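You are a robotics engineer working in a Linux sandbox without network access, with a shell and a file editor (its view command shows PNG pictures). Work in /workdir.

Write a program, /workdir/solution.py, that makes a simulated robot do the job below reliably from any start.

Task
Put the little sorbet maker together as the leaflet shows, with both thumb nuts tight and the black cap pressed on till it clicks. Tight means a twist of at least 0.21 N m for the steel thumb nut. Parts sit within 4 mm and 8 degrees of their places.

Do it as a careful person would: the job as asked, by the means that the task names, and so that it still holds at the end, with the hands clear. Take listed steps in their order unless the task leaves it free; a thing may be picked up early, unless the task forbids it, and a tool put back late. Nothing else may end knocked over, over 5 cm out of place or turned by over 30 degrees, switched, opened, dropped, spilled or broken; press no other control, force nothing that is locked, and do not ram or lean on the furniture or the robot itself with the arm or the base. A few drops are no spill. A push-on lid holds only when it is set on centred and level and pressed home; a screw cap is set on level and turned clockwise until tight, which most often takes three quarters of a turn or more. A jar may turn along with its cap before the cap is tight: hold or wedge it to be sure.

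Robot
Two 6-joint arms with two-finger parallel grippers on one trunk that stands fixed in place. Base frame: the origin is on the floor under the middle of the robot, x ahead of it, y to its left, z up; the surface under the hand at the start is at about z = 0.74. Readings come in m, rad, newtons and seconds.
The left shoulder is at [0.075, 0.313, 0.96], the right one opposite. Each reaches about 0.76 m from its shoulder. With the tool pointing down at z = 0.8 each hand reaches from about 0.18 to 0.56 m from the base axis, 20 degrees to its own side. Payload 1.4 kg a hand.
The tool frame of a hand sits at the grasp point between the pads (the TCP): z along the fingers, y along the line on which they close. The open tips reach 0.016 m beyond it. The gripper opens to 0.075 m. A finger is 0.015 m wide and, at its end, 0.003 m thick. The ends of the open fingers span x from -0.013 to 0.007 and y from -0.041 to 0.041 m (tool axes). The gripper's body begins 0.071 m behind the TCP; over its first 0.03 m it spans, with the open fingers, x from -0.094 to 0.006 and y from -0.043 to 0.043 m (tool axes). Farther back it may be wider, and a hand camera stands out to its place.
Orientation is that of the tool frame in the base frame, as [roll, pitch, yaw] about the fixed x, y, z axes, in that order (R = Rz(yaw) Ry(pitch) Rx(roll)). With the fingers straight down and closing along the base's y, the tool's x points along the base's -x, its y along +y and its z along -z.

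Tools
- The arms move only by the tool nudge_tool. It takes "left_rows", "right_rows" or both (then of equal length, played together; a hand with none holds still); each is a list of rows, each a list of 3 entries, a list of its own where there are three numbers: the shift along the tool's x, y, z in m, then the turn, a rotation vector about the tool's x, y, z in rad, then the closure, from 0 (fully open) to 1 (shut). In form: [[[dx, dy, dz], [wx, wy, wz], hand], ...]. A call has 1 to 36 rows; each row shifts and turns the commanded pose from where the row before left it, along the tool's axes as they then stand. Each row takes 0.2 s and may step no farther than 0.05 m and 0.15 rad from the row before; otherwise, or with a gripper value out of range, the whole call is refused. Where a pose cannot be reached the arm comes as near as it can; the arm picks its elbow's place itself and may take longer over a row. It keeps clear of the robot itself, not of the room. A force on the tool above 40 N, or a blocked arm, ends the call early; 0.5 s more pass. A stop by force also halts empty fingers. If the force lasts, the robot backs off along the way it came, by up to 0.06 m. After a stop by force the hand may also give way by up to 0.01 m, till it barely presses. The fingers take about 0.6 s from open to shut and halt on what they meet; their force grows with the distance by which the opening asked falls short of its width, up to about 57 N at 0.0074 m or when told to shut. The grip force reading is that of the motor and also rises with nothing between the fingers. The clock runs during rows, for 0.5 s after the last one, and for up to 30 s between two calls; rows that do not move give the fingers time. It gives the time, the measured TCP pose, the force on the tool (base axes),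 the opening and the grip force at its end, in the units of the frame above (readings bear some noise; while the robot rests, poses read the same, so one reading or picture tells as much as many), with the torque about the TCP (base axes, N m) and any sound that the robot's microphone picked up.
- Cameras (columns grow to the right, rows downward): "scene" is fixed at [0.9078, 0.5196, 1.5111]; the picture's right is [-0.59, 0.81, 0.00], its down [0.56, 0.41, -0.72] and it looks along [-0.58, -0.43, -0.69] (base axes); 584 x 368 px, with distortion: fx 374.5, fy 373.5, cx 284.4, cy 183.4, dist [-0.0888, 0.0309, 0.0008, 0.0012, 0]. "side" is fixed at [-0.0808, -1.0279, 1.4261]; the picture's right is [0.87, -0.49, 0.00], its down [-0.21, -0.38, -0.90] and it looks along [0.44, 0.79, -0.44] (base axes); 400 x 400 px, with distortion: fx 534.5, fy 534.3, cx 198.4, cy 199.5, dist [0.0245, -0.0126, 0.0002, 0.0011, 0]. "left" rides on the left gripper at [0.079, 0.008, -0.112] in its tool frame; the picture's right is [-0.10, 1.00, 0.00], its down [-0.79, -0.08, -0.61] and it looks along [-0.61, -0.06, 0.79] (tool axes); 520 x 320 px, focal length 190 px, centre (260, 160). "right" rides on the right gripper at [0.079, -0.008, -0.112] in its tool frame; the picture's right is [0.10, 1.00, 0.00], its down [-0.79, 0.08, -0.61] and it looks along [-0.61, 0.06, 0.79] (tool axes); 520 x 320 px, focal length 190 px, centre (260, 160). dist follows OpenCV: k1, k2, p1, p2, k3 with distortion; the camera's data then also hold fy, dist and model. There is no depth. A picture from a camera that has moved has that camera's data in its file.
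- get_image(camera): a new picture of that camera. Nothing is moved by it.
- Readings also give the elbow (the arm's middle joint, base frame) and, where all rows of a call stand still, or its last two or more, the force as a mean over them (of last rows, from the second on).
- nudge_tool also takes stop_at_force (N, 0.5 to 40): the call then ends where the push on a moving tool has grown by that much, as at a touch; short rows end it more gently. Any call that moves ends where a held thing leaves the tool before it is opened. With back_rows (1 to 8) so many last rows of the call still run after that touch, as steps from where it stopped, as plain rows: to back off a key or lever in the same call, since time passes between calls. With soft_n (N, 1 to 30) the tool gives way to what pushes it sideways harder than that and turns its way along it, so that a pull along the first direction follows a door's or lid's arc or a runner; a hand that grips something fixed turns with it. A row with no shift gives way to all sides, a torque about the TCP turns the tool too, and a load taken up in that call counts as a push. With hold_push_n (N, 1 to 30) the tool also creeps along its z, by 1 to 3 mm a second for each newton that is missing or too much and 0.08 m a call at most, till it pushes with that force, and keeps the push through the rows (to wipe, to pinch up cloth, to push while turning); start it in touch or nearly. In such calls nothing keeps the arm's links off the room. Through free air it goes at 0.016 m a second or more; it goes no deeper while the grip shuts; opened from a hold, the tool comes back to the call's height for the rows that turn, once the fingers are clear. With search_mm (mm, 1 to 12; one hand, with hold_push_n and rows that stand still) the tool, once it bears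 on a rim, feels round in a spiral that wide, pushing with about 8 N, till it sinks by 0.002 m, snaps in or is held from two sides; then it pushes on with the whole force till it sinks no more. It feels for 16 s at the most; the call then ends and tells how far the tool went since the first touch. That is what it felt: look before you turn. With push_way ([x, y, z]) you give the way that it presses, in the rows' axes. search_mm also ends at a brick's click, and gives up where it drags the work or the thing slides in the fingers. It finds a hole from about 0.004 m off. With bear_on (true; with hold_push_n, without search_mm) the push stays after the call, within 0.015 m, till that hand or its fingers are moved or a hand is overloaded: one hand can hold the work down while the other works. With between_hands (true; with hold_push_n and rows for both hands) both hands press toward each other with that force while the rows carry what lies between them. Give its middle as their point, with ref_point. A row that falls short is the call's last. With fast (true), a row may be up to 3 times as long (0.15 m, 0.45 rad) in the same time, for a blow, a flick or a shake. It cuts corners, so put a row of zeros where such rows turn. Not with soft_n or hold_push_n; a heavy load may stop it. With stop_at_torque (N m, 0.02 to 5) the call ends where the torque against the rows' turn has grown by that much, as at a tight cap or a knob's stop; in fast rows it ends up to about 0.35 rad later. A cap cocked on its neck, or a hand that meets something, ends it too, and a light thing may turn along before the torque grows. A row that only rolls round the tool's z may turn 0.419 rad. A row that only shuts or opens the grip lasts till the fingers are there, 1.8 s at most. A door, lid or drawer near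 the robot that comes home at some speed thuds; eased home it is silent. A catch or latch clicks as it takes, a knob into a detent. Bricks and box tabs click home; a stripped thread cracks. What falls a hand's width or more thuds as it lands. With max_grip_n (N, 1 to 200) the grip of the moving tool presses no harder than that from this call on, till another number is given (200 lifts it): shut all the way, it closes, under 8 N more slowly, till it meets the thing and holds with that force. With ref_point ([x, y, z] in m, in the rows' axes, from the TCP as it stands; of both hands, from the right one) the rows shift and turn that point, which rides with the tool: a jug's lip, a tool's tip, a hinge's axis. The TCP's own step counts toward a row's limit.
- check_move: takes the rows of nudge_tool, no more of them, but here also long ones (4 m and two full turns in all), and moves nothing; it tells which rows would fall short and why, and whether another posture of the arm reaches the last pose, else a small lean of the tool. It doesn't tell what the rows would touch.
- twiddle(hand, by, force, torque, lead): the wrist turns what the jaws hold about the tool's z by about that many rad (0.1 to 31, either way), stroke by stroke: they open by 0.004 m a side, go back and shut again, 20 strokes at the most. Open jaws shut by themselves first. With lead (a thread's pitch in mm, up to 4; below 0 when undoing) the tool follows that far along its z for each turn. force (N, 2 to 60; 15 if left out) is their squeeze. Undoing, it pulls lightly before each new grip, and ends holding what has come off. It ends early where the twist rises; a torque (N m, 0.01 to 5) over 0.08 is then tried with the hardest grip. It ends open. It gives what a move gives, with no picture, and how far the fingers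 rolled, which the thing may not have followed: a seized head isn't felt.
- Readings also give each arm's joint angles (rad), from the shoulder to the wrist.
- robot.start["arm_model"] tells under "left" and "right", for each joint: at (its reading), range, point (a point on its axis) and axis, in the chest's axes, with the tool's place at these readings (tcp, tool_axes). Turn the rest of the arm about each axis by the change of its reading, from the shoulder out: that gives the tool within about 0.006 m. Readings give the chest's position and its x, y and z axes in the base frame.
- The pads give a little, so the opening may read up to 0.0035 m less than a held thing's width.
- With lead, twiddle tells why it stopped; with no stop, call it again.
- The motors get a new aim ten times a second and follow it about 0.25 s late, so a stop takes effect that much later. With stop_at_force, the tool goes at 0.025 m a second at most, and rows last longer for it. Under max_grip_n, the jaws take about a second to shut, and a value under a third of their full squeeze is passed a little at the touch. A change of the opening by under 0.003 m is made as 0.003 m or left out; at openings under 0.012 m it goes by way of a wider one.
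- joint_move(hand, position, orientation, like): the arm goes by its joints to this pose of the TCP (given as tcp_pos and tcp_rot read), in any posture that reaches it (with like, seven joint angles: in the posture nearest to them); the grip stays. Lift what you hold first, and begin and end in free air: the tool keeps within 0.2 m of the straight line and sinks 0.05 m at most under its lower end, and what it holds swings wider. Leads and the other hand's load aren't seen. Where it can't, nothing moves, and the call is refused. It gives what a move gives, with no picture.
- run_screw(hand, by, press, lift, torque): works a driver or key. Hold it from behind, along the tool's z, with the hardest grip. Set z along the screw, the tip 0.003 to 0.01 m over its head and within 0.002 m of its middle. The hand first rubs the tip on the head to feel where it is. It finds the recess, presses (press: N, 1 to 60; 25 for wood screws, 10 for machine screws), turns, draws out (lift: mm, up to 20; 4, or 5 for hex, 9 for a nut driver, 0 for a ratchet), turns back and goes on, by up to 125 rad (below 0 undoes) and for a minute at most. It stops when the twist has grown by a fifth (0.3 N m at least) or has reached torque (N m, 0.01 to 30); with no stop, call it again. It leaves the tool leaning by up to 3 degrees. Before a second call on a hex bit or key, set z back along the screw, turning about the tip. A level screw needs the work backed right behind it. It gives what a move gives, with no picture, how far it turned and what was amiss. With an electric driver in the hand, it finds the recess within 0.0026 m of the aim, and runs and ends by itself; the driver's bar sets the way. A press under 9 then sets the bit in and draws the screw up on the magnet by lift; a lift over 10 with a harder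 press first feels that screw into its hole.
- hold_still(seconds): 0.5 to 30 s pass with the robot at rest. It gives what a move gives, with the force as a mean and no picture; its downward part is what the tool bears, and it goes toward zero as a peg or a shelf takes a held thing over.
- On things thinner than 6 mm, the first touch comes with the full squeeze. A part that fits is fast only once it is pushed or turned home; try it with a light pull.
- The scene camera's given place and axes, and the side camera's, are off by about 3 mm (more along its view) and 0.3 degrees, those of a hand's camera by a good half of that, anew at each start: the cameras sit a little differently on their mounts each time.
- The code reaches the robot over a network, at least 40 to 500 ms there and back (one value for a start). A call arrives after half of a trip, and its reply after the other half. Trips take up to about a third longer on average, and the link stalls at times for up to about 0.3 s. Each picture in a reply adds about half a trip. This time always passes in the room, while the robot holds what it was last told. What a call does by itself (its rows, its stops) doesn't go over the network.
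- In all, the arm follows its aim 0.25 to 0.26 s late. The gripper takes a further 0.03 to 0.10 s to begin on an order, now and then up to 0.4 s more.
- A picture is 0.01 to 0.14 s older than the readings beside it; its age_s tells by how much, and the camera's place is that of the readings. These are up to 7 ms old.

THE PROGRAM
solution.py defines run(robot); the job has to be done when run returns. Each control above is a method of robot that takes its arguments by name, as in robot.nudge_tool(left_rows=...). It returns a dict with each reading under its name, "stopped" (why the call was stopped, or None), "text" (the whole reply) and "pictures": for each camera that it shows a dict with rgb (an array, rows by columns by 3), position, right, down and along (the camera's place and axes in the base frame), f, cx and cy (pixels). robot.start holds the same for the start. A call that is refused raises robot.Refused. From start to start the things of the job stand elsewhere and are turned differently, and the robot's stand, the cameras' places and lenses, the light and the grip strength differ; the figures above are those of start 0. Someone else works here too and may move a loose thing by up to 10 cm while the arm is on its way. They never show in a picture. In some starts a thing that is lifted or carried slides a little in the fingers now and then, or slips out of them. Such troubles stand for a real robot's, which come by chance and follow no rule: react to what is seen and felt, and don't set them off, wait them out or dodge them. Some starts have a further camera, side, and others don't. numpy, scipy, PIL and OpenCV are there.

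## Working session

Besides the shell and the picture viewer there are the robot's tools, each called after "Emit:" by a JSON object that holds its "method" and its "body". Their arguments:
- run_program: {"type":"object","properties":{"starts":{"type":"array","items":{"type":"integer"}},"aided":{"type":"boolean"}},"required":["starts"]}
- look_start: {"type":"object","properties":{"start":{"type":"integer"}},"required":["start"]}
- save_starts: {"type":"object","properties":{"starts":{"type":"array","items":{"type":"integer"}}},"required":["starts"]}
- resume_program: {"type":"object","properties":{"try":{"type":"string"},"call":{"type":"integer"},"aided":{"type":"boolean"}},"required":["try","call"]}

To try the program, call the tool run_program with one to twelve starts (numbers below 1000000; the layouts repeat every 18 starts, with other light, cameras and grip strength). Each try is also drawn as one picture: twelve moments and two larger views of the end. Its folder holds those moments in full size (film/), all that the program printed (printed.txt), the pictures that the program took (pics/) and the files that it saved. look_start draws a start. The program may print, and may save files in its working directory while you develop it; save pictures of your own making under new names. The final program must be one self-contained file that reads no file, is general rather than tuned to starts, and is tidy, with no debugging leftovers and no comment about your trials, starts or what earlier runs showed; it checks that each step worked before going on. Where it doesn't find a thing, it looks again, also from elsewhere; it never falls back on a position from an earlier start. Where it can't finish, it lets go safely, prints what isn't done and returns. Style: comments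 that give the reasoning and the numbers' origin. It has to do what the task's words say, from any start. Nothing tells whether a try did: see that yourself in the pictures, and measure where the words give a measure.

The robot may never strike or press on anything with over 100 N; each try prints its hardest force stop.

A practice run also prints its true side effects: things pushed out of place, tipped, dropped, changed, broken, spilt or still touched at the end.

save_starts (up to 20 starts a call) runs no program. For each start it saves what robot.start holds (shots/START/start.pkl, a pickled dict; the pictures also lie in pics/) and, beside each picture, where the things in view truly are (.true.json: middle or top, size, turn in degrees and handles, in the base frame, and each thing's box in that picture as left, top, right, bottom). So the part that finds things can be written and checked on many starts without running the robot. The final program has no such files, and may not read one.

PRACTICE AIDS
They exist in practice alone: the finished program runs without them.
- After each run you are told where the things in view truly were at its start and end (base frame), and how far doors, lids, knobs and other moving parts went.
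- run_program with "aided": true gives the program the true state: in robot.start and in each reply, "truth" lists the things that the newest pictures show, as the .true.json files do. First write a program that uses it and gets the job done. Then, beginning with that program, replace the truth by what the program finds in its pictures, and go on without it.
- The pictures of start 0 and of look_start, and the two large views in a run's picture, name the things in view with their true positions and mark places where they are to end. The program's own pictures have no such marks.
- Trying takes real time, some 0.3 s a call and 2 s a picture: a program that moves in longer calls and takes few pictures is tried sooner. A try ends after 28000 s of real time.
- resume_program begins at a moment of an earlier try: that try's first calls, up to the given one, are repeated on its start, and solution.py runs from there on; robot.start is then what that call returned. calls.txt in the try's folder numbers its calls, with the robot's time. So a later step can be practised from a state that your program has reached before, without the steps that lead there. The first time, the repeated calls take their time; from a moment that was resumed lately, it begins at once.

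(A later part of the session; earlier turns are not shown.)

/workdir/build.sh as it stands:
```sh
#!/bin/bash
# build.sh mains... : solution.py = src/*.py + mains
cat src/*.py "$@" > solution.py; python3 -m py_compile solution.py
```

Emit:
{"method": "run_program", "body": {"starts": [90,91,92,93,94,95,96,104], "aided": true}}

```text
start 90: the program ran to its end; ended at 1358 s after 538 calls; force stops 0; side effects: none; picture: runs/025_start90/film.png
truly, at the start (base frame, m): little sorbet pail middle [0.402, -0.027, 0.838], turned 167.0 degrees; little cream can middle [0.459, -0.22, 0.807], turned -76.0 degrees; little dasher middle [0.48, -0.342, 0.838], turned 96.0 degrees; can lid middle [0.323, -0.235, 0.753], turned 81.0 degrees; iron bridge middle [0.517, 0.274, 0.766], turned -90.0 degrees; little crank middle [0.394, 0.426, 0.769], turned -178.0 degrees; steel thumb nut middle [0.443, 0.323, 0.757], turned 94.0 degrees; steel thumb nut middle [0.345, 0.334, 0.752], turned -86.0 degrees; shaft cap middle [0.309, 0.197, 0.75], turned 62.0 degrees; brass column middle [0.368, 0.495, 0.79], turned -90.0 degrees; roof knob middle [0.368, 0.54, 0.763], turned -90.0 degrees; sorbet maker leaflet middle [0.679, 0.217, 0.873], turned -90.0 degrees; feeder flower middle [0.368, 0.58, 0.763], turned -90.0 degrees; feeder roof middle [0.488, 0.533, 0.757], turned -90.0 degrees
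truly, at the end (base frame, m): little sorbet pail middle [0.402, -0.027, 0.838], turned 166.0 degrees; little cream can middle [0.402, -0.026, 0.821], turned -21.0 degrees; can lid middle [0.403, -0.027, 0.895], turned 96.0 degrees; iron bridge middle [0.403, -0.027, 0.917], turned -14.0 degrees; little crank middle [0.411, 0.005, 0.954], turned 76.0 degrees; steel thumb nut middle [0.307, -0.004, 0.932], turned 150.0 degrees; steel thumb nut middle [0.497, -0.051, 0.932], turned -30.0 degrees; shaft cap middle [0.403, -0.028, 0.953], turned -11.0 degrees; brass column middle [0.368, 0.495, 0.79], turned -90.0 degrees; feeder flower middle [0.368, 0.58, 0.763], turned -90.0 degrees; roof knob middle [0.368, 0.54, 0.763], turned -90.0 degrees; feeder flower middle [0.368, 0.625, 0.763], turned -90.0 degrees; feeder flower middle [0.368, 0.67, 0.763], turned -90.0 degrees; feeder flower middle [0.368, 0.715, 0.763], turned -90.0 degrees; feeder roof middle [0.488, 0.533, 0.757], turned -90.0 degrees; feeder cover middle [0.495, 0.7, 0.75], turned -90.0 degrees
== end t 1358.0 calls 538 real 2636 cpu 136 rss 377
Trouble: sabotage t 392.8
Trouble: sabotage t 1153.8

start 91: the program ran to its end; ended at 1724 s after 663 calls; force stops 0; side effects: none; picture: runs/025_start91/film.png
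truly, at the start (base frame, m): little sorbet pail middle [0.484, -0.027, 0.838], turned -6.0 degrees; little cream can middle [0.568, -0.229, 0.807], turned -98.0 degrees; little dasher middle [0.448, -0.298, 0.838], turned -99.0 degrees; can lid middle [0.436, -0.186, 0.753], turned -89.0 degrees; iron bridge middle [0.565, 0.277, 0.766], turned -90.0 degrees; little crank middle [0.374, 0.142, 0.769], turned -40.0 degrees; steel thumb nut middle [0.353, 0.234, 0.749], turned 141.0 degrees; steel thumb nut middle [0.473, 0.28, 0.757], turned -106.0 degrees; shaft cap middle [0.476, 0.205, 0.758], turned -140.0 degrees; brass column middle [0.418, 0.495, 0.79], turned -90.0 degrees
truly, at the end (base frame, m): little sorbet pail middle [0.484, -0.027, 0.838], turned -6.0 degrees; little cream can middle [0.484, -0.026, 0.821], turned -28.0 degrees; can lid middle [0.485, -0.027, 0.895], turned -79.0 degrees; iron bridge middle [0.485, -0.028, 0.917], turned -6.0 degrees; little crank middle [0.484, -0.061, 0.954], turned -94.0 degrees; steel thumb nut middle [0.386, -0.017, 0.932], turned -111.0 degrees; steel thumb nut middle [0.581, -0.037, 0.932], turned 8.0 degrees; shaft cap middle [0.486, -0.027, 0.953], turned -25.0 degrees; brass column middle [0.418, 0.495, 0.79], turned -90.0 degrees; feeder flower middle [0.418, 0.58, 0.763], turned -90.0 degrees; roof knob middle [0.418, 0.54, 0.763], turned -90.0 degrees; feeder flower middle [0.418, 0.625, 0.763], turned -90.0 degrees; feeder flower middle [0.418, 0.67, 0.763], turned -90.0 degrees; feeder flower middle [0.418, 0.715, 0.763], turned -90.0 degrees; feeder roof middle [0.538, 0.533, 0.757], turned -90.0 degrees
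== end t 1722.8 calls 663 real 3323 cpu 133 rss 381
Trouble: sabotage t 287.7
Trouble: the left arm was stopped in row 6 (left hand): the held thing left the tool; the commanded pose is now the measured one t 439.8
Trouble: the left arm was stopped in row 7 (left hand): the held thing left the tool; the commanded pose is now the measured one t 874.1
Trouble: sabotage t 1387.2
Trouble: the right arm was stopped in row 4 (right hand): the arm was blocked (hand on something outside); the commanded pose is now the measured one

start 92: the program ran to its end; ended at 790 s after 240 calls; force stops 0; side effects: none; picture: runs/025_start92/film.png
truly, at the start (base frame, m): little sorbet pail middle [0.486, 0.09, 0.838], turned 164.0 degrees; little cream can middle [0.502, -0.145, 0.807], turned 38.0 degrees; little dasher middle [0.466, -0.273, 0.838], turned -10.0 degrees; can lid middle [0.36, -0.144, 0.753], turned -115.0 degrees; iron bridge middle [0.569, 0.331, 0.766], turned -94.0 degrees; little crank middle [0.349, 0.365, 0.769], turned -44.0 degrees; steel thumb nut middle [0.456, 0.276, 0.757], turned 142.0 degrees; steel thumb nut middle [0.51, 0.265, 0.757], turned -159.0 degrees; shaft cap middle [0.517, 0.366, 0.758], turned -71.0 degrees; brass column middle [0.418, 0.545, 0.79], turned -90.0 degrees; jalousie leaflet middle [0.731, -0.157, 0.873], turned 90.0 degrees; roof knob middle [0.418, 0.59, 0.763], turned -90.0 degrees; feeder flower middle [0.418, 0.63, 0.763], turned -90.0 degrees; sorbet maker leaflet middle [0.729, 0.267, 0.873], turned -90.0 degrees
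truly, at the end (base frame, m): little sorbet pail middle [0.486, 0.09, 0.838], turned 164.0 degrees; little cream can middle [0.486, 0.089, 0.821], turned 39.0 degrees; little dasher middle [0.446, 0.206, 0.772], turned 80.0 degrees; can lid middle [0.36, -0.144, 0.753], turned -115.0 degrees; iron bridge middle [0.569, 0.331, 0.766], turned -94.0 degrees; little crank middle [0.349, 0.365, 0.769], turned -44.0 degrees; steel thumb nut middle [0.456, 0.276, 0.757], turned 142.0 degrees; steel thumb nut middle [0.531, 0.271, 0.757], turned -145.0 degrees; shaft cap middle [0.517, 0.366, 0.758], turned -71.0 degrees; brass column middle [0.418, 0.545, 0.79], turned -90.0 degrees; roof knob middle [0.418, 0.59, 0.763], turned -90.0 degrees; feeder flower middle [0.418, 0.63, 0.763], turned -90.0 degrees; feeder flower middle [0.418, 0.675, 0.763], turned -90.0 degrees; feeder roof middle [0.538, 0.583, 0.757], turned -90.0 degrees
== end t 789.3 calls 240 real 1171 cpu 181 rss 432
Trouble: sabotage t 247.6
Trouble: the right arm did not get where it was sent (stopped in row 35 (right hand): the held thing left the tool; the commanded pose is now the meas
[25]Stopped, as the dasher is nowhere to be seen. Not done: the dasher in the can; the lid on the can; the bridge on the studs; the first nut tight; t

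start 93: the program ran to its end; ended at 1254 s after 411 calls; force stops 0; side effects: wchurn can on the floor; picture: runs/025_start93/film.png
truly, at the start (base frame, m): little sorbet pail middle [0.415, -0.084, 0.838], turned -92.0 degrees; little cream can middle [0.296, -0.386, 0.807], turned -157.0 degrees; little dasher middle [0.415, -0.418, 0.838], turned -10.0 degrees; can lid middle [0.258, -0.204, 0.753], turned -15.0 degrees; iron bridge middle [0.46, 0.173, 0.766], turned -86.0 degrees; little crank middle [0.241, 0.053, 0.752], turned 131.0 degrees; steel thumb nut middle [0.332, 0.349, 0.749], turned 42.0 degrees; steel thumb nut middle [0.369, 0.189, 0.757], turned -90.0 degrees; shaft cap middle [0.275, 0.002, 0.75], turned -12.0 degrees; brass column middle [0.318, 0.395, 0.79], turned -90.0 degrees; sorbet maker leaflet middle [0.629, 0.117, 0.873], turned -90.0 degrees; roof knob middle [0.318, 0.44, 0.763], turned -90.0 degrees; feeder roof middle [0.438, 0.433, 0.757], turned -90.0 degrees; feeder flower middle [0.318, 0.48, 0.763], turned -90.0 degrees; jalousie leaflet middle [0.631, -0.307, 0.873], turned 90.0 degrees
truly, at the end (base frame, m): little sorbet pail middle [0.415, -0.084, 0.838], turned -92.0 degrees; little dasher middle [0.415, -0.418, 0.838], turned -10.0 degrees; can lid middle [0.258, -0.204, 0.753], turned -15.0 degrees; iron bridge middle [0.46, 0.173, 0.766], turned -86.0 degrees; little crank middle [0.241, 0.053, 0.752], turned 131.0 degrees; steel thumb nut middle [0.332, 0.349, 0.749], turned 42.0 degrees; steel thumb nut middle [0.369, 0.189, 0.757], turned -90.0 degrees; shaft cap middle [0.275, 0.002, 0.75], turned -12.0 degrees; feeder flower middle [0.318, 0.525, 0.763], turned -90.0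 degrees; feeder flower middle [0.318, 0.57, 0.763], turned -90.0 degrees; feeder flower middle [0.318, 0.48, 0.763], turned -90.0 degrees; feeder flower middle [0.318, 0.615, 0.763], turned -90.0 degrees; brass column middle [0.318, 0.395, 0.79], turned -90.0 degrees; roof knob middle [0.318, 0.44, 0.763], turned -90.0 degrees; feeder roof middle [0.438, 0.433, 0.757], turned -90.0 degrees
== end t 1253.7 calls 411 real 1888 cpu 227 rss 419
Trouble: sabotage t 153.9
Trouble: the fingers closed to 0 mm on the can t 229.7
Trouble: the fingers closed to 0 mm on the can t 280.5
Trouble: the fingers closed to 0 mm on the can t 328.0
Trouble: the fingers closed to 0 mm on the can t 387.8
Trouble: the fingers closed to 0 mm on the can t 600.5
Trouble: the fingers closed to 0 mm on the can t 848.2
[49]Stopped, as the can is nowhere to be seen. Not done: the can in the pail's ring; the dasher in the can; the lid on the can; the bridge on the stud

start 94: the program ran to its end; ended at 833 s after 234 calls; force stops 0; side effects: none; picture: runs/025_start94/film.png
truly, at the start (base frame, m): little sorbet pail middle [0.398, 0.059, 0.838], turned 106.0 degrees; little cream can middle [0.498, -0.168, 0.807], turned 70.0 degrees; little dasher middle [0.526, -0.321, 0.838], turned 83.0 degrees; can lid middle [0.371, -0.191, 0.753], turned 97.0 degrees; iron bridge middle [0.548, 0.273, 0.766], turned -89.0 degrees; little crank middle [0.469, 0.314, 0.777], turned 63.0 degrees; steel thumb nut middle [0.587, -0.007, 0.749], turned 71.0 degrees; steel thumb nut middle [0.599, 0.069, 0.749], turned -145.0 degrees; shaft cap middle [0.368, 0.218, 0.75], turned 6.0 degrees; brass column middle [0.418, 0.495, 0.79], turned -90.0 degrees
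truly, at the end (base frame, m): little sorbet pail middle [0.398, 0.059, 0.838], turned 106.0 degrees; little cream can middle [0.399, 0.06, 0.821], turned 104.0 degrees; little dasher middle [0.4, -0.259, 0.768], turned 40.0 degrees; can lid middle [0.371, -0.191, 0.753], turned 97.0 degrees; iron bridge middle [0.548, 0.273, 0.766], turned -89.0 degrees; little crank middle [0.469, 0.314, 0.777], turned 63.0 degrees; steel thumb nut middle [0.587, -0.007, 0.749], turned 71.0 degrees; steel thumb nut middle [0.599, 0.069, 0.749], turned -145.0 degrees; shaft cap middle [0.368, 0.218, 0.75], turned 6.0 degrees; brass column middle [0.418, 0.495, 0.79], turned -90.0 degrees; feeder flower middle [0.418, 0.58, 0.763], turned -90.0 degrees; roof knob middle [0.418, 0.54, 0.763], turned -90.0 degrees; feeder flower middle [0.418, 0.625, 0.763], turned -90.0 degrees; feeder flower middle [0.418, 0.67, 0.763], turned -90.0 degrees; feeder flower middle [0.418, 0.715, 0.763], turned -90.0 degrees; feeder roof middle [0.538, 0.533, 0.757], turned -90.0 degrees
== end t 832.3 calls 234 real 1147 cpu 166 rss 432
Trouble: sabotage t 238.3
[20]Stopped, as the dasher is nowhere to be seen. Not done: the dasher in the can; the lid on the can; the bridge on the studs; the first nut tight; t

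start 95: the program ran to its end; ended at 1475 s after 578 calls; force stops 0; side effects: none; picture: runs/025_start95/film.png
truly, at the start (base frame, m): little sorbet pail middle [0.398, -0.053, 0.838], turned -87.0 degrees; little cream can middle [0.426, -0.233, 0.807], turned -91.0 degrees; little dasher middle [0.405, -0.379, 0.838], turned 13.0 degrees; can lid middle [0.281, -0.301, 0.753], turned -33.0 degrees; iron bridge middle [0.476, 0.227, 0.766], turned -90.0 degrees; little crank middle [0.281, 0.355, 0.769], turned 47.0 degrees; steel thumb nut middle [0.362, 0.172, 0.757], turned 132.0 degrees; steel thumb nut middle [0.262, 0.049, 0.749], turned -44.0 degrees; shaft cap middle [0.355, 0.29, 0.758], turned -61.0 degrees; brass column middle [0.318, 0.445, 0.79], turned -90.0 degrees; sorbet maker leaflet middle [0.629, 0.167, 0.873], turned -90.0 degrees; roof knob middle [0.318, 0.49, 0.763], turned -90.0 degrees; feeder roof middle [0.438, 0.483, 0.757], turned -90.0 degrees
truly, at the end (base frame, m): little sorbet pail middle [0.398, -0.053, 0.838], turned -87.0 degrees; little cream can middle [0.397, -0.053, 0.821], turned -104.0 degrees; can lid middle [0.399, -0.053, 0.895], turned -151.0 degrees; iron bridge middle [0.399, -0.053, 0.917], turned -87.0 degrees; little crank middle [0.433, -0.05, 0.954], turned 5.0 degrees; steel thumb nut middle [0.403, -0.151, 0.932], turned 126.0 degrees; steel thumb nut middle [0.394, 0.045, 0.932], turned 78.0 degrees; shaft cap middle [0.399, -0.053, 0.952], turned 22.0 degrees; feeder flower middle [0.318, 0.53, 0.763], turned -90.0 degrees; feeder flower middle [0.318, 0.575, 0.763], turned -90.0 degrees; brass column middle [0.318, 0.445, 0.79], turned -90.0 degrees; feeder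 flower middle [0.318, 0.62, 0.763], turned -90.0 degrees; roof knob middle [0.318, 0.49, 0.763], turned -90.0 degrees; feeder flower middle [0.318, 0.665, 0.763], turned -90.0 degrees; feeder roof middle [0.438, 0.483, 0.757], turned -90.0 degrees; feeder cover middle [0.445, 0.65, 0.75], turned -90.0 degrees
== end t 1474.5 calls 578 real 2729 cpu 154 rss 383
Trouble: sabotage t 999.2
Trouble: sabotage t 1155.7
Trouble: sabotage t 1232.6

start 96: the program ran to its end; ended at 1493 s after 578 calls; force stops 0; side effects: none; picture: runs/025_start96/film.png
truly, at the start (base frame, m): little sorbet pail middle [0.447, -0.12, 0.838], turned -16.0 degrees; little cream can middle [0.545, -0.328, 0.807], turned -53.0 degrees; little dasher middle [0.43, -0.463, 0.838], turned 150.0 degrees; can lid middle [0.387, -0.302, 0.753], turned -83.0 degrees; iron bridge middle [0.565, 0.131, 0.766], turned -90.0 degrees; little crank middle [0.468, 0.295, 0.752], turned -29.0 degrees; steel thumb nut middle [0.373, 0.029, 0.749], turned 114.0 degrees; steel thumb nut middle [0.348, 0.277, 0.749], turned -62.0 degrees; shaft cap middle [0.368, 0.084, 0.75], turned -62.0 degrees; feeder flower middle [0.418, 0.43, 0.763], turned -90.0 degrees; brass column middle [0.418, 0.345, 0.79], turned -90.0 degrees; feeder flower middle [0.418, 0.475, 0.763], turned -90.0 degrees; roof knob middle [0.418, 0.39, 0.763], turned -90.0 degrees; feeder flower middle [0.418, 0.52, 0.763], turned -90.0 degrees; feeder flower middle [0.418, 0.565, 0.763], turned -90.0 degrees; feeder roof middle [0.538, 0.383, 0.757], turned -90.0 degrees
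truly, at the end (base frame, m): little sorbet pail middle [0.447, -0.119, 0.838], turned -17.0 degrees; little cream can middle [0.446, -0.118, 0.821], turned -24.0 degrees; can lid middle [0.447, -0.119, 0.895], turned 110.0 degrees; iron bridge middle [0.447, -0.119, 0.917], turned -17.0 degrees; little crank middle [0.437, -0.151, 0.954], turned -108.0 degrees; steel thumb nut middle [0.353, -0.09, 0.932], turned 136.0 degrees; steel thumb nut middle [0.54, -0.147, 0.932], turned -115.0 degrees; shaft cap middle [0.448, -0.119, 0.953], turned -78.0 degrees; feeder flower middle [0.418, 0.52, 0.763], turned -90.0 degrees; feeder flower middle [0.418, 0.565, 0.763], turned -90.0 degrees; feeder flower middle [0.418, 0.475, 0.763], turned -90.0 degrees; feeder flower middle [0.418, 0.43, 0.763], turned -90.0 degrees; roof knob middle [0.418, 0.39, 0.763], turned -90.0 degrees; brass column middle [0.418, 0.345, 0.79], turned -90.0 degrees
== end t 1492.5 calls 578 real 2957 cpu 139 rss 386
Trouble: sabotage t 278.6
Trouble: sabotage t 502.0
Trouble: sabotage t 584.5

start 104: the program ran to its end; ended at 3823 s after 1593 calls; force stops 0; side effects: wchurn cap is still touched; picture: runs/025_start104/film.png
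truly, at the start (base frame, m): little sorbet pail middle [0.421, 0.014, 0.838], turned -91.0 degrees; little cream can middle [0.406, -0.219, 0.807], turned -101.0 degrees; little dasher middle [0.308, -0.326, 0.838], turned 173.0 degrees; can lid middle [0.244, -0.104, 0.753], turned 38.0 degrees; iron bridge middle [0.419, 0.267, 0.762], turned -79.0 degrees; little crank middle [0.287, 0.406, 0.769], turned -116.0 degrees; steel thumb nut middle [0.37, 0.423, 0.749], turned -148.0 degrees; steel thumb nut middle [0.261, 0.048, 0.749], turned -13.0 degrees; shaft cap middle [0.269, 0.239, 0.75], turned -131.0 degrees; brass column middle [0.318, 0.495, 0.79], turned -90.0 degrees; sorbet maker leaflet middle [0.629, 0.217, 0.873], turned -90.0 degrees; roof knob middle [0.318, 0.54, 0.763], turned -90.0 degrees; feeder roof middle [0.438, 0.533, 0.757], turned -90.0 degrees; feeder flower middle [0.318, 0.58, 0.763], turned -90.0 degrees; feeder flower middle [0.318, 0.625, 0.763], turned -90.0 degrees; jalousie leaflet middle [0.631, -0.207, 0.873], turned 90.0 degrees
truly, at the end (base frame, m): little sorbet pail middle [0.422, 0.014, 0.838], turned -91.0 degrees; little cream can middle [0.423, 0.014, 0.821], turned -56.0 degrees; can lid middle [0.423, 0.013, 0.895], turned 102.0 degrees; iron bridge middle [0.423, 0.013, 0.917], turned -91.0 degrees; little crank middle [0.39, 0.017, 0.954], turned 173.0 degrees; steel thumb nut middle [0.423, 0.112, 0.932], turned 152.0 degrees; steel thumb nut middle [0.421, -0.084, 0.932], turned -7.0 degrees; shaft cap middle [0.337, 0.326, 1.037], turned -19.0 degrees; brass column middle [0.318, 0.495, 0.79], turned -90.0 degrees; roof knob middle [0.318, 0.54, 0.763], turned -90.0 degrees; feeder roof middle [0.438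, 0.533, 0.757], turned -90.0 degrees; feeder flower middle [0.318, 0.58, 0.763], turned -90.0 degrees; sorbet maker leaflet middle [0.629, 0.217, 0.873], turned -90.0 degrees; feeder flower middle [0.318, 0.625, 0.763], turned -90.0 degrees; feeder flower middle [0.318, 0.67, 0.763], turned -90.0 degrees
== end t 3822.9 calls 1593 real 9262 cpu 514 rss 377
Trouble: the fingers closed to 0 mm on the nut t 402.6
Trouble: the left arm did not get where it was sent (None) t 417.6
Trouble: sabotage t 487.7
Trouble: sabotage t 1113.1
Trouble: the left arm was held back t 1210.1
Trouble: sabotage t 1291.4
Trouble: the cap does not go in t 1503.2
[168]Trouble: the pail is not where it was t 1665.9
[172]Trouble: the cap is not where it was t 1721.6
Trouble: the cap does not go in t 2273.9
Trouble: the cap does not go in t 2420.5
Trouble: the cap does not go in t 2616.1
Trouble: the cap does not go in t 2803.2
Trouble: the cap does not go in t 2977.8
Trouble: the cap does not go in t 3141.9
Trouble: the cap does not go in t 3299.1
Trouble: the cap does not go in t 3473.6
Trouble: the cap does not go in t 3640.8
Trouble: the cap does not go in t 3809.9
Stopped, as the cap does not go in. Not done: the cap pressed on.
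```

```bash
cd /workdir; ./build.sh rec.py; awk '/checkpoint 5nut/{p=1} p' runs/025_start104/log.txt | grep -v "measured \(pail\|can\|lid\|bridge\|nut\)" | grep -v "sighted pail" | sed -e 's/, / /g' | cut -c1-170 | head -150
```

```text
== checkpoint 5nut call 425 t 1087.5 real 2061
crank left 3.5 width 24.0 pitch 33 24 sweep 0 t 1087.5
      T 429 nut [0.423 0.113 0.932] 151.0 0 [0.923 0.941]
      T 429 nut [0.42 -0.083 0.932] -9.0 0 [0.923 0.941]
  sighted crank [-0.3 -3.4 -0.0 -13.7 7.6 -4.9] 0.63 84
[82]  sighted crank [0.1 1.6 1.3 3.6 -5.1 5.1] 0.62 176
[83]  sighted crank [-0.7 -1.7 1.4 -4.5 2.9 -4.1] 0.66 260
[84]   arrive [-0.4 -0.9 -0.8 -2.0 -0.1 -2.3] [-1.3 -0.2 3.8 -2.7 -2.2 0.1] [0.0 -1.1 -0.6 -1.4 1.2 -1.3]
  at pick [0.2 2.3 1.4] [-1.4 -0.9 -0.8 -7.4 8.0 -1.5]
  closed [-1.1 0.2 -0.2 2.8 -7.8 -2.1] 0.0232 57.3
  lifted [0.5 -0.2 0.5 -1.8 -3.1 3.2] 0.0232 [0.7 0.2 -4.8]
SABOTAGE high
   >> 1113.1 None ['heard: thud'] ['heard']
Trouble: sabotage t 1113.1
      T 447 crank [0.332 0.391 0.756] -121.0 87 [0.74 0.773]
  locate crank 0.02 [16.6 -4.7 -227.1 578.0 1431.3 23.5] 88 0.6390045732652428
[85]crank left 9.5 width 22.0 pitch 5 84 sweep 0 t 1147.5
  sighted crank [-1.3 1.2 -0.1 -17.8 -12.2 2.5] 0.69 118
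[86]  sighted crank [1.8 1.0 0.2 -1.2 27.7 -2.3] 0.6 206
[87]  sighted crank [-0.2 -0.1 -0.0 -1.3 -0.7 -0.2] 0.64 324
[88]   arrive [-1.2 0.0 -0.8 1.9 -1.5 1.2] [0.1 -2.5 8.2 -7.4 1.5 -1.2] [-0.2 1.2 -0.7 -2.6 1.6 -1.8]
  at pick [0.7 -0.7 1.0] [-0.7 0.7 -1.0 3.1 -3.5 -0.1]
  closed [-1.6 0.2 -1.9 0.5 -3.3 1.1] 0.0211 56.8
  lifted [1.4 -0.2 -1.4 -0.6 -1.9 -0.6] 0.0211 [0.2 0.0 -3.3]
      T 463 crank [0.271 0.059 1.028] -179.0 20 [0.981 1.074]
[89]  observer options 60 [ 0.47  0.17 -0.04  0.71  0.7   0.02] [-112.0 -147.6 120.8] 1.0
      T 467 crank [0.388 0.012 1.009] 179.0 1 [0.975 1.043]
[90]  reconsider [0.4 -0.6 0.3 -11.1 -8.7 3.9] 0.62 [0.4 -1.0 0.4 -18.9 -10.2 2.6] 0.62 424
  measured crank [0.5 -0.6 0.3 -10.1 -7.9 4.6] 0.63 426 [-2.6 0.0 237.2 -1.5 18.3 1564.2] 
  measured dasher [0.9 0.1 -0.5 0.2 -0.3 7.5] 0.49 98 [-0.8 -0.2 18.5 0.4 -1.2 -3131.5] 
[91]  reconsider [-0.0 -0.3 0.2 -7.2 -2.7 -1.1] 0.62 [0.0 0.0 0.1 -22.5 -3.5 4.0] 0.62 424
  measured crank [0.1 0.0 -0.0 -0.7 -0.5 0.1] 0.63 426 [-2.4 -0.0 237.3 -0.9 19.0 1562.1] 
  measured dasher [0.2 -0.1 -0.0 0.2 -0.3 2.4] 0.49 98 [-0.7 -0.3 18.5 0.3 -1.0 -3131.4] 
[92]  reconsider [-0.1 -0.2 0.1 -6.7 -2.3 -1.0] 0.62 [-0.0 -0.0 0.1 -22.2 -3.1 4.0] 0.62 424
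  measured crank [0.0 0.0 -0.0 -0.1 -0.0 0.2] 0.62 426 [-2.3 -0.0 237.3 -0.8 19.0 1561.3] 
  measured dasher [-0.0 -0.1 -0.0 0.0 0.0 1.1] 0.49 98 [-0.8 -0.3 18.5 0.3 -0.9 -3131.2] 
[93]   arrive [0.4 -0.2 -1.0 -1.9 0.1 2.7] [-0.2 3.4 4.9 -14.5 2.3 -6.0] [0.2 1.0 -0.3 -4.1 0.6 -2.8]
      T 470 crank [0.389 0.013 0.99] -179.0 1 [0.956 1.023]
[94]  reconsider [0.1 -0.4 0.1 2.1 -0.7 0.4] 0.63 [0.2 -0.9 0.3 -8.3 -1.7 0.6] 0.63 426
  measured crank [0.1 -0.2 0.1 5.8 0.4 3.0] 0.64 427 [-0.7 -0.5 217.5 -2.5 -4.6 1585.6] 
  measured dasher [0.8 0.0 0.3 -0.2 -0.7 3.2] 0.35 115 [-0.8 -0.6 18.4 0.4 -0.4 -3130.2] 
[95]  reconsider [0.0 -0.3 0.1 -1.4 -0.7 -2.0] 0.63 [0.0 -0.7 0.2 -11.0 -1.3 -1.6] 0.63 426
  measured crank [0.0 0.0 0.0 -0.3 0.1 0.5] 0.64 427 [-0.7 -0.4 217.5 -2.2 -4.5 1586.0] 
  measured dasher [0.4 0.2 -0.1 -0.3 0.4 0.2] 0.38 115 [-0.6 -0.9 18.4 0.0 0.4 -3130.2] 
[96]  reconsider [-0.0 -0.3 0.1 -1.4 -0.7 -2.4] 0.63 [0.0 -0.7 0.2 -10.9 -1.4 -1.9] 0.63 426
  measured crank [-0.0 0.1 -0.0 -0.5 0.2 0.1] 0.64 426 [-1.0 -0.3 217.5 -1.9 -4.3 1587.7] 
  measured dasher [0.1 0.3 -0.0 -0.2 0.3 -5.3] 0.38 115 [-0.6 -0.9 18.4 0.0 0.7 -3133.8] 
[97]    trim [[-0.7 -0.4]] [3.1]
    trim [[-0.3 0.4]] [3.2]
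    trim [[-0.0 1.1]] [2.6]
    trim [[2.0 -0.6]] [7.3]
    trim [[0.2 0.6]] [3.7]
    trim [[1.0 -0.2]] [6.4]
    trim [[-0.3 0.4]] [3.4]
  dip dasher 196.0 [[-0.8 0.6 -9.0]] [-3.7 1.0 -1.7]
  sink dasher 185.0 -0.4
Trouble: the left arm was held back t 1210.1
      T 489 can [0.423 0.014 0.821] -56.0 0 [0.754 0.889]
      T 489 dasher [0.423 0.013 0.856] -113.0 0 [0.758 0.954]
      T 489 lid [0.423 0.014 0.895] 98.0 0 [0.882 0.909]
      T 489 crank [0.272 0.056 1.026] 180.0 19 [0.981 1.072]
[98]  observer options 60 [ 0.69 -0.03  0.47  0.11 -0.21 -0.11] [-119.3 -144.4 55.8] 1.0
      T 493 crank [0.391 0.01 1.009] 179.0 4 [0.975 1.043]
[99]  reconsider [-0.0 -1.0 0.2 -25.9 -7.1 -4.4] 0.47 [-0.1 -4.3 0.5 -110.7 1.9 -4.1] 0.52 422
  measured crank [0.1 -1.0 0.1 -20.6 -7.2 -15.5] 0.47 428 [-2.7 -3.2 237.1 6.8 25.1 1564.6] 
  measured dasher [0.1 -0.4 -0.2 -0.2 0.9 -6.0] 0.47 106 [-0.9 -1.1 18.5 0.8 0.9 -3131.3] 
[100]  reconsider [0.1 -1.4 0.4 -17.1 -6.6 -13.5] 0.5 [0.1 -3.3 0.7 -57.8 -2.1 -8.2] 0.52 425
  measured crank [-0.1 -0.2 0.0 0.0 0.5 2.3] 0.47 429 [-2.9 -3.0 237.1 7.0 24.8 1568.7] 
  measured dasher [0.0 -0.0 -0.0 0.0 0.1 -2.0] 0.48 106 [-0.9 -1.0 18.5 0.8 0.8 -3131.5] 
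[101]  reconsider [0.1 -1.5 0.4 -18.1 -6.6 -12.2] 0.51 [0.1 -3.2 0.7 -58.8 -2.4 -9.0] 0.52 425
  measured crank [-0.0 -0.2 0.0 -0.2 -0.0 0.6] 0.47 429 [-3.0 -3.0 237.1 7.1 25.0 1570.0] 
  measured dasher [0.0 -0.0 0.0 0.0 -0.0 -0.6] 0.47 106 [-0.9 -1.0 18.5 0.9 0.7 -3131.4] 
[102]   arrive [-0.7 0.3 -0.6 3.1 2.3 1.1] [-0.6 -3.0 1.0 9.2 2.3 4.3] [1.1 0.4 0.3 -3.5 -2.9 -3.4]
      T 496 crank [0.389 0.012 0.991] -180.0 3 [0.957 1.025]
[103]  reconsider [0.1 -2.0 0.5 -15.7 -2.3 -2.7] 0.54 [0.2 -3.1 0.7 -50.6 -0.9 -3.6] 0.54 453
  measured crank [0.1 -1.1 0.2 0.1 1.0 3.0] 0.52 456 [-2.0 -0.1 218.3 -1.4 -6.2 1587.7] 
  measured dasher [0.4 0.8 -0.2 -1.0 0.3 -3.9] 0.39 112 [-0.6 -1.3 18.4 -0.0 1.6 -3132.7] 
[104]  reconsider [0.1 -1.3 0.3 -16.5 -3.2 -5.4] 0.55 [0.2 -2.1 0.5 -66.1 -1.4 -3.1] 0.54 451
  measured crank [0.0 -0.0 0.0 -1.5 -0.5 -1.0] 0.53 456 [-2.6 -0.1 218.3 -0.8 -5.1 1588.9] 
  measured dasher [0.1 0.4 -0.1 -0.4 -0.2 -4.8] 0.42 112 [-0.6 -1.3 18.5 0.1 1.6 -3135.4] 
[105]  reconsider [0.1 -1.3 0.3 -15.5 -2.8 -4.8] 0.55 [0.1 -2.2 0.5 -45.2 -1.8 -6.0] 0.54 453
  measured crank [-0.0 0.0 0.0 0.2 -0.1 -0.3] 0.53 456 [-2.7 -0.1 218.4 -0.9 -5.2 1589.2] 
  measured dasher [0.0 0.1 -0.0 0.1 -0.2 -0.6] 0.42 112 [-0.6 -1.3 18.5 0.2 1.6 -3135.4] 
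[106]    trim [[-1.4 -2.0]] [3.9]
    trim [[1.7 0.3]] [5.4]
    trim [[-0.6 0.1]] [3.4]
    trim [[0.3 0.1]] [4.4]
  dip dasher 196.0 [[0.7 1.2 -7.4]] [-1.4 0.2 1.7]
  sink dasher 185.0 -0.4
  rubbed [0.8 2.9 -4.6 5.5 19.0 8.1]
  sink dasher 185.0 -7.6
  seat [1.1 0.3 -0.4 -3.4 -5.4 0.9] [-0.8 0.7 2.9]
      T 509 dasher [0.422 0.014 0.856] -95.0 0 [0.758 0.954]
      T 509 lid [0.422 0.013 0.895] 98.0 0 [0.882 0.909]
      T 509 crank [0.387 0.017 0.954] 175.0 5 [0.918 0.991]
[107]  reconsider [-0.1 -0.0 0.4 2.5 -18.4 2.9] 0.29 [-3.7 0.1 0.9 -4.4 -10.5 41.9] 0.37 451
  measured crank [0.7 -1.2 0.4 14.8 -14.3 -29.5] 0.39 463 [-0.5 1.8 184.9 -28.5 20.2 1585.9] SWITCHED
  measured dasher [-1.1 0.1 0.1 1.4 -1.0 2.1] 0.55 67 [-0.5 -0.4 18.6 -0.2 -0.8 -3131.2] 
[108]  adopt? [-0.5 1.8 0.9 -30.9 -5.3 15.2]
== checkpoint 6crank call 510 t 1263.3 real 2420
cap left 2.9 width 22.0 pitch 18 18 sweep 0 t 1263.3
  sighted cap [-0.9 0.7 -0.0 -0.0 -0.0 0.0] 0.58 17
[110]  sighted cap [1.0 0.4 0.1 -0.0 0.1 -0.0] 0.66 26
[111]  sighted cap [-0.2 0.0 0.1 -0.1 0.1 -0.0] 0.65 43
[112]   arrive [-1.7 -0.2 -0.8 -3.1 4.0 0.7] [0.4 1.3 5.4 -3.3 -3.8 0.8] [1.7 0.5 -1.1 -2.1 -3.7 -2.8]
  at pick [0.4 0.1 0.7] [-0.4 -0.1 -0.7 -3.1 2.9 0.7]
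  closed [-0.2 0.2 -1.0 -3.4 -3.8 0.7] 0.0208 57.2
  lifted [1.4 -0.8 -1.2 2.3 -4.5 -0.0] 0.0208 [0.9 0.2 -3.2]
SABOTAGE low
Trouble: sabotage t 1291.4
      T 529 cap [0.286 0.295 0.751] -42.0 86 [0.736 0.766]
  locate cap 0.02 [10.1 49.9 -24.0 -759.6 1491.6 739.2] 93 0.6767453408742733
[113]cap left 4.6 width 22.0 pitch 20 78 sweep 0 t 1329.5
  sighted cap [-1.2 -1.8 -0.0 2.8 -1.9 3.6] 0.45 17
[114]  sighted cap [2.0 2.2 -0.1 -25.9 18.4 8.5] 0.56 35
[115]  sighted cap [-0.0 -0.2 -0.1 -20.0 14.0 1.0] 0.51 51
[116]   arrive [-0.2 0.6 -0.3 2.7 1.5 2.8] [1.3 -0.0 0.8 -1.4 2.8 -2.2] [2.4 0.4 -1.5 -0.9 -2.8 -0.8]
  at pick [3.4 2.2 0.5] [3.2 0.8 0.1 -3.7 -0.3 7.6]
  closed [2.8 3.9 1.0 -5.5 -2.7 7.6] 0.0192 57.2
  lifted [2.2 -0.5 0.6 -9.7 2.5 8.6] 0.0192 [0.3 1.2 -3.6]
      T 551 cap [0.416 0.016 1.016] -86.0 154 [1.001 1.032]
[117]  observer options 60 [ 0.83 -0.11  0.17  0.98 -0.52  0.98] [-235.6 -79.2 128.2] 1.9
      T 555 cap [0.421 0.015 0.977] -84.0 174 [0.965 0.988]
[118]  reconsider [0.4 -0.1 -1.0 -1.1 -0.3 0.0] 0.42 [0.7 -0.3 -2.6 71.3 41.0 -0.0] 0.53 43
  measured cap [0.4 -0.7 0.2 -0.1 0.5 0.0] 0.51 43 [0.2 0.3 230.4 -98.6 -79.5 2885.2] SWITCHED
  measured dasher [2.0 -0.8 -0.6 0.8 -0.6 -4.3] 0.49 40 [-0.7 1.9 18.6 0.3 0.6 -3130.8] 
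  measured crank [1.1 -0.8 -0.4 4.0 1.7 -1.2] 0.32 417 [-0.5 2.3 184.3 -29.0 15.3 1589.0] 
[119]  reconsider [-0.0 0.3 -0.1 0.5 -0.5 -0.1] 0.52 [-0.1 0.4 0.2 -45.2 -26.2 0.0] 0.51 43
  measured cap [0.1 -0.1 0.0 -0.3 -0.0 0.0] 0.51 43 [0.3 0.5 230.4 -98.1 -80.2 2886.3] 
  measured dasher [0.3 -0.3 -0.1 0.0 -0.5 -1.1] 0.49 40 [-0.7 1.9 18.6 0.3 0.4 -3130.8] 
  measured crank [0.6 -0.2 -0.0 -1.0 -0.3 -6.2] 0.33 417 [-0.5 2.0 184.3 -28.2 16.0 1583.9] 
[120]  reconsider [-0.1 0.3 -0.1 0.5 -0.6 -0.1] 0.51 [-0.1 0.4 0.2 -45.4 -26.2 0.0] 0.51 43
  measured cap [0.0 -0.0 -0.0 0.2 -0.0 -0.0] 0.5 43 [0.3 0.6 230.4 -98.5 -80.3 2886.2] 
  measured dasher [0.1 -0.0 -0.0 0.0 -0.2 0.1] 0.49 40 [-0.8 2.0 18.6 0.4 0.3 -3130.8] 
  measured crank [0.4 0.1 -0.0 1.0 -1.1 -1.0] 0.33 416 [-0.4 1.6 184.3 -29.7 16.1 1582.9] 
[121]   arrive [0.4 0.1 -0.1 2.1 -1.7 -1.6] [1.0 1.3 -2.0 2.1 -2.2 3.7] [2.5 0.1 -1.6 -0.6 -3.8 0.2]
      T 558 cap [0.42 0.015 0.965] -85.0 169 [0.952 0.978]
[122]  reconsider [0.0 -0.4 0.1 -1.9 -0.1 -0.0] 0.41 [3.3 -7.5 3.6 -25.9 -13.3 -0.2] 0.5 41
  measured cap [-0.2 0.1 -0.1 -0.6 -0.3 -0.0] 0.4 41 [-6.8 0.6 218.1 -5.6 5.2 2899.6] 
  measured dasher [-0.3 -0.4 0.0 0.5 0.8 0.9] 0.45 28 [-0.8 2.2 18.6 0.6 -0.2 -3130.9] 
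  measured crank [0.5 -0.2 -0.0 4.7 -5.4 -7.4] 0.34 393 [-0.6 1.3 184.0 -36.9 21.5 1577.5] 
[123]  reconsider [0.1 -0.3 0.1 -2.1 -0.1 -0.0] 0.41 [3.6 -7.9 4.0 -48.3 -26.4 -0.3] 0.51 40
  measured cap [-0.0 0.0 -0.0 0.1 -0.0 0.0] 0.4 40 [-6.7 0.5 218.1 -5.4 5.4 2897.8] 
  measured dasher [-0.1 0.0 -0.0 0.3 0.1 1.8] 0.46 28 [-0.8 2.2 18.6 0.6 -0.2 -3130.9] 
  measured crank [0.0 -0.0 -0.0 0.6 -0.1 1.3] 0.34 392 [-0.5 1.2 184.0 -37.3 21.4 1577.0] 
[124]  reconsider [0.1 -0.3 0.1 -1.6 0.0 -0.0] 0.4 [3.6 -7.9 4.0 -48.4 -26.4 -0.3] 0.51 40
  measured cap [-0.2 -0.4 0.1 -0.3 0.2 -0.0] 0.51 40 [-14.9 -3.2 222.2 59.1 53.8 2895.5] SWITCHED
  measured dasher [-0.0 0.0 -0.0 0.0 0.0 1.1] 0.46 30 [-0.8 2.2 18.6 0.6 -0.1 -3130.9] 
  measured crank [0.0 0.0 -0.0 0.7 0.1 1.7] 0.34 392 [-0.5 1.2 184.0 -37.7 20.7 1577.6] 
[125]    trim [[4.5 -14.4]] [8.1]
```

```bash
cd /workdir; awk '/checkpoint survey/{p=1} p' runs/025_start93/log.txt | sed -e 's/, / /g' | cut -c1-170 | head -70
```

```text
== checkpoint survey call 54 t 108.5 real 305
can right 0.2 width 2.0 pitch 30 30 sweep 0 t 108.5
  sighted can [0.1 0.4 -0.4 -0.2 1.1 0.2] 0.64 176
[0]  sighted dasher [0.3 0.2 -0.7 0.3 -1.5 -1.4] 0.68 333
[1]  sighted can [0.7 -0.3 0.2 0.4 -1.6 -0.2] 0.77 244
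[2]  sighted can [-0.0 0.1 -0.0 0.5 -1.1 -0.3] 0.72 420
[3]   arrive [-0.2 1.4 -1.2 2.2 3.5 6.1] [3.4 2.4 1.8 -1.4 2.6 -2.1] [1.3 0.1 -0.5 -0.2 -0.6 1.0]
  at pick [0.1 -1.1 1.8] [-0.6 0.2 -1.9 -2.3 8.9 0.4]
  closed [-1.8 0.5 -1.2 -8.4 -2.5 6.5] 0.0044 59.0
  lifted [0.9 0.2 -0.0 -3.6 -0.0 1.0] 0.0044 [-1.3 0.1 -4.7]
SABOTAGE low
Trouble: sabotage t 153.9
      T 74 can [0.211 -0.441 0.781] -33.0 91 [0.731 0.832]
  locate can 0.02 [31.1 -167.9 5.3 831.1 -1696.8 -1679.8] 90 0.302604872273894
[4]  locate can 0.13 [-132.1 -104.4 -7.0 584.0 1885.0 1854.5] 90 0.7082401326951404
[5]can right 2.4 width 2.0 pitch 54 36 sweep 0 t 210.6
  sighted can [-1.6 -1.5 -0.4 27.3 -20.1 -1.6] 0.75 93
[6]  sighted dasher [-9.1 -10.0 0.1 -0.0 0.3 0.4] 0.13 13
[7]  sighted can [-0.5 0.3 1.8 -2.3 1.9 -13.0] 0.75 134
[8]  sighted can [0.2 0.1 0.4 0.4 -0.3 0.7] 0.75 226
[9]   arrive [-1.1 0.8 -0.5 -4.0 2.1 3.8] [4.7 1.3 5.9 -2.4 -2.4 4.0] [0.6 1.1 -1.8 -0.4 -1.8 0.4]
  at pick [-5.2 2.4 -3.3] [-2.6 -0.5 -1.9 -3.6 0.8 5.4]
  closed [0.1 -2.0 -3.2 -4.6 -4.4 3.9] 0.0 45.7
Trouble: the fingers closed to 0 mm on the can t 229.7
      T 104 can [0.206 -0.447 0.781] 161.0 90 [0.732 0.831]
  locate can 0.02 [59.6 113.4 0.6 2571.5 -1383.6 -762.6] 89 0.7682640096391161
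[10]can right 6.2 width 2.0 pitch 59 36 sweep 0 t 258.0
  sighted can [1.0 -0.7 -0.6 24.3 -8.5 11.8] 0.64 104
[11]  sighted dasher [1.0 0.5 -0.1 0.0 -1.0 22.0] 0.71 245
[12]  sighted can [0.5 2.7 0.5 -9.3 3.3 -3.5] 0.61 182
[13]  sighted can [-0.1 -0.5 0.2 -1.1 0.4 -1.3] 0.61 287
[14]   arrive [0.8 -3.3 4.9 2.7 -6.7 -9.3] [-3.4 -2.8 -14.8 19.9 9.2 -1.5] [0.6 0.9 -2.8 1.4 -0.6 -0.7]
   arrive [0.6 -1.7 3.7 3.4 -2.0 -5.2] [-1.2 -3.6 -8.4 14.2 4.7 1.1] [1.0 1.2 -1.4 -0.1 -1.5 -0.5]
   arrive [2.3 -1.7 3.6 1.2 -1.7 -4.6] [3.7 -4.9 -8.2 10.3 7.5 5.5] [1.1 1.6 -0.5 -1.6 -2.0 -0.6]
  at pick [-6.2 2.2 -7.2] [-0.3 3.8 -1.8 10.3 -2.8 -4.8]
  closed [-1.7 3.9 -4.0 -0.8 -8.9 -8.3] 0.0 45.1
Trouble: the fingers closed to 0 mm on the can t 280.5
      T 126 can [0.216 -0.432 0.781] 137.0 91 [0.722 0.84]
  locate can 0.02 [-60.2 -100.8 -2.4 2378.7 -1418.9 1125.2] 90 0.5945458172346145
[15]can right 2.3 width 2.0 pitch 55 36 sweep 0 t 310.4
  sighted can [-2.6 -2.0 -0.4 -4.6 4.2 0.3] 0.63 140
[16]  sighted dasher [-1.4 -0.2 0.0 -0.1 -0.1 -9.8] 0.58 75
[17]  sighted can [-0.5 0.5 1.4 17.6 -16.3 -13.4] 0.69 137
[18]  sighted can [0.2 0.3 0.4 -1.0 0.9 0.7] 0.67 276
[19]   arrive [1.5 0.2 -0.7 -1.1 -7.1 1.5] [1.0 0.7 -2.5 -4.8 -1.5 0.8] [-0.5 1.9 -2.1 -0.2 -2.0 -1.2]
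  at pick [-5.0 5.3 -5.0] [-2.3 0.7 -2.3 -8.3 1.9 9.8]
  closed [1.6 -5.1 -3.5 -3.6 -7.2 1.9] 0.0 45.6
Trouble: the fingers closed to 0 mm on the can t 328.0
      T 146 can [0.209 -0.443 0.781] 161.0 90 [0.732 0.831]
  locate can 0.02 [20.4 -22.0 2.0 1217.1 2030.5 224.5] 90 0.7024119662104461
[20]can right 2.4 width 2.0 pitch 55 36 sweep 0 t 360.9
  sighted can [-0.7 -1.7 1.7 -18.4 6.5 -0.8] 0.72 156
[21]  sighted dasher [1.9 -2.2 0.2 -0.6 0.4 -13.6] 0.58 94
[22]  sighted can [0.4 0.5 0.4 0.3 -0.1 0.7] 0.71 158
[23]  sighted can [-0.1 -0.0 0.1 -0.6 0.2 -0.5] 0.73 315
[24]   arrive [-1.5 -0.7 0.7 -5.6 6.1 4.5] [2.2 1.3 6.1 0.9 -4.1 1.1] [-0.6 0.2 -2.4 0.2 -1.0 -0.3]
  at pick [7.1 1.4 -4.5] [1.7 1.7 -1.1 -3.9 6.1 -9.4]
  closed [3.4 2.3 0.9 7.8 0.7 -5.5] 0.0 45.4
Trouble: the fingers closed to 0 mm on the can t 387.8
      T 167 can [0.194 -0.451 0.781] 134.0 90 [0.723 0.839]
  locate can 0.02 [122.4 65.0 -10.5 -2342.4 1455.8 1114.8] 89 0.4819620501726942
[25]  locate can 0.02 [194.8 105.2 94.9 -1317.0 851.9 -387.9] 179 0.4176719194211131
[26]  locate can 0.13 [194.4 105.3 93.8 -1317.0 847.5 -391.8] 179 0.3838014318230343
[27]  locate can 0.02 [235.3 34.0 -38.3 1349.8 -852.8 -346.0] 0 0.3257819733571848
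[28]  locate can 0.2 [-42.4 8.8 -3.0 1303.7 1979.2 -248.1] 90 0.6396730270117835
[29]can right 2.1 width 2.0 pitch 54 36 sweep 0 t 573.6
  sighted can [-0.1 0.5 0.0 7.0 -7.4 11.1] 0.62 96
[30]  sighted dasher [7.1 -6.3 0.1 -0.2 0.2 4.4] 0.29 17
[31]  sighted can [-1.6 -2.1 -0.2 -0.5 0.6 -1.2] 0.64 150
[32]  sighted can [0.3 0.4 -0.0 1.7 -1.8 -0.1] 0.63 247
```

```bash
cd /workdir; for s in 92 94; do awk '/checkpoint 0can/{p=1} p' runs/025_start$s/log.txt | sed -e 's/, / /g' | cut -c1-170 | head -50; echo; done
```

```text
== checkpoint 0can call 101 t 220.3 real 443
dasher right 0.2 width 12.0 pitch 60 60 sweep 0 t 220.3
  sighted dasher [-0.6 0.8 -0.3 -1.0 -0.3 2.2] 0.75 232
[18]  sighted dasher [-1.8 -0.7 0.2 0.4 0.1 -5.3] 0.69 110
[19]  sighted dasher [0.6 0.3 -0.1 -0.7 -0.1 5.9] 0.73 342
[20]   arrive [-0.4 -0.5 -1.4 -3.0 3.9 -1.6] [0.0 1.6 0.4 2.8 -3.5 -2.2] [0.4 0.1 -0.8 -0.2 -0.6 -0.2]
  at pick [1.2 0.4 1.2] [-0.8 -0.4 -1.6 -3.2 4.4 -0.7]
  closed [-1.6 0.6 -0.0 -0.8 -4.5 0.3] 0.0115 51.6
  lifted [0.2 -0.3 0.7 -2.4 -7.5 2.3] 0.0115 [0.2 -0.4 -4.4]
SABOTAGE low
Trouble: sabotage t 247.6
  set down [352.8 140.0 740.0] 135 0
   >> 260.4 stopped in row 35 (right hand): the held thing left the tool; the commanded pose is now the measured one ['stopped in row 35 (right hand): the held thing left
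Trouble: the right arm did not get where it was sent (stopped in row 35 (right hand): the held thing left the tool; the commanded pose is now the measured one) t 262.0
      T 127 dasher [0.446 0.206 0.772] 80.0 90 [0.721 0.823]
      T 127 nut [0.531 0.271 0.757] -145.0 0 [0.748 0.766]
  locate dasher 0.02 [-29.2 -33.9 -93.8 -176.9 1629.5 -1298.0] 90 0.2754949096431895
[21]  locate dasher 0.13 [146.3 -114.0 62.8 3029.9 705.5 -164.5] 179 0.307968548504027
[22]  locate dasher 0.2 [147.5 -115.5 65.0 3034.6 698.5 -165.1] 179 0.32698350934089715
[23]  locate dasher 1.0 [258.9 -30.4 -126.9 -6.9 -143.8 63.6] 1 0.2998917964945027
[24]  locate dasher 1.0 [234.7 -17.6 -124.1 -169.4 -47.5 -2552.3] 0 0.3044503048094468
[25]Stopped as the dasher is nowhere to be seen. Not done: the dasher in the can; the lid on the can; the bridge on the studs; the first nut tight; the second nut tight; 
== end t 789.3 calls 240 real 1171 cpu 181 rss 432

== checkpoint 0can call 90 t 209.1 real 423
dasher right 0.1 width 12.0 pitch 54 54 sweep 0 t 209.1
  sighted dasher [-1.8 -0.7 -0.0 -0.3 0.4 4.7] 0.71 285
[13]  sighted dasher [-3.2 -0.8 -0.1 -0.5 -0.3 -11.3] 0.68 110
[14]  sighted dasher [2.7 0.4 -0.2 -0.6 -0.0 10.7] 0.71 394
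[15]   arrive [-1.4 0.3 -1.9 3.4 7.4 -2.9] [0.3 0.4 2.8 3.7 -1.0 4.2] [-0.0 -0.3 1.7 1.4 -1.2 -0.2]
  at pick [2.1 0.3 1.2] [0.3 -0.7 -0.1 2.4 5.1 1.3]
  closed [-0.1 0.5 -0.3 2.8 -4.7 -1.7] 0.0112 51.1
  lifted [-0.0 -1.0 -1.7 1.8 -2.6 1.0] 0.0112 [-0.8 0.0 -4.0]
SABOTAGE high
   >> 238.3 None ['heard: thud'] ['heard']
Trouble: sabotage t 238.3
      T 112 dasher [0.4 -0.259 0.768] 40.0 90 [0.717 0.82]
  locate dasher 0.02 [-94.1 -60.4 -20.8 1959.1 -2451.6 10.2] 179 0.2198421909919289
[16]  locate dasher 0.13 [20.2 7.5 13.0 -7.7 -215.8 153.5] 13 0.37406688372146996
[17]  locate dasher 0.2 [62.3 -183.2 -17.4 -2329.5 -2076.0 -25.7] 179 0.32133787466067215
[18]  locate dasher 1.0 [61.4 -181.8 -13.0 -2286.2 -2115.6 -10.6] 179 0.32852581059750036
[19]  locate dasher 1.0 [72.1 -185.6 -17.6 -2330.0 -2053.7 -12.4] 179 0.35235533908936995
[20]Stopped as the dasher is nowhere to be seen. Not done: the dasher in the can; the lid on the can; the bridge on the studs; the first nut tight; the second nut tight; 
== end t 832.3 calls 234 real 1147 cpu 166 rss 432
```

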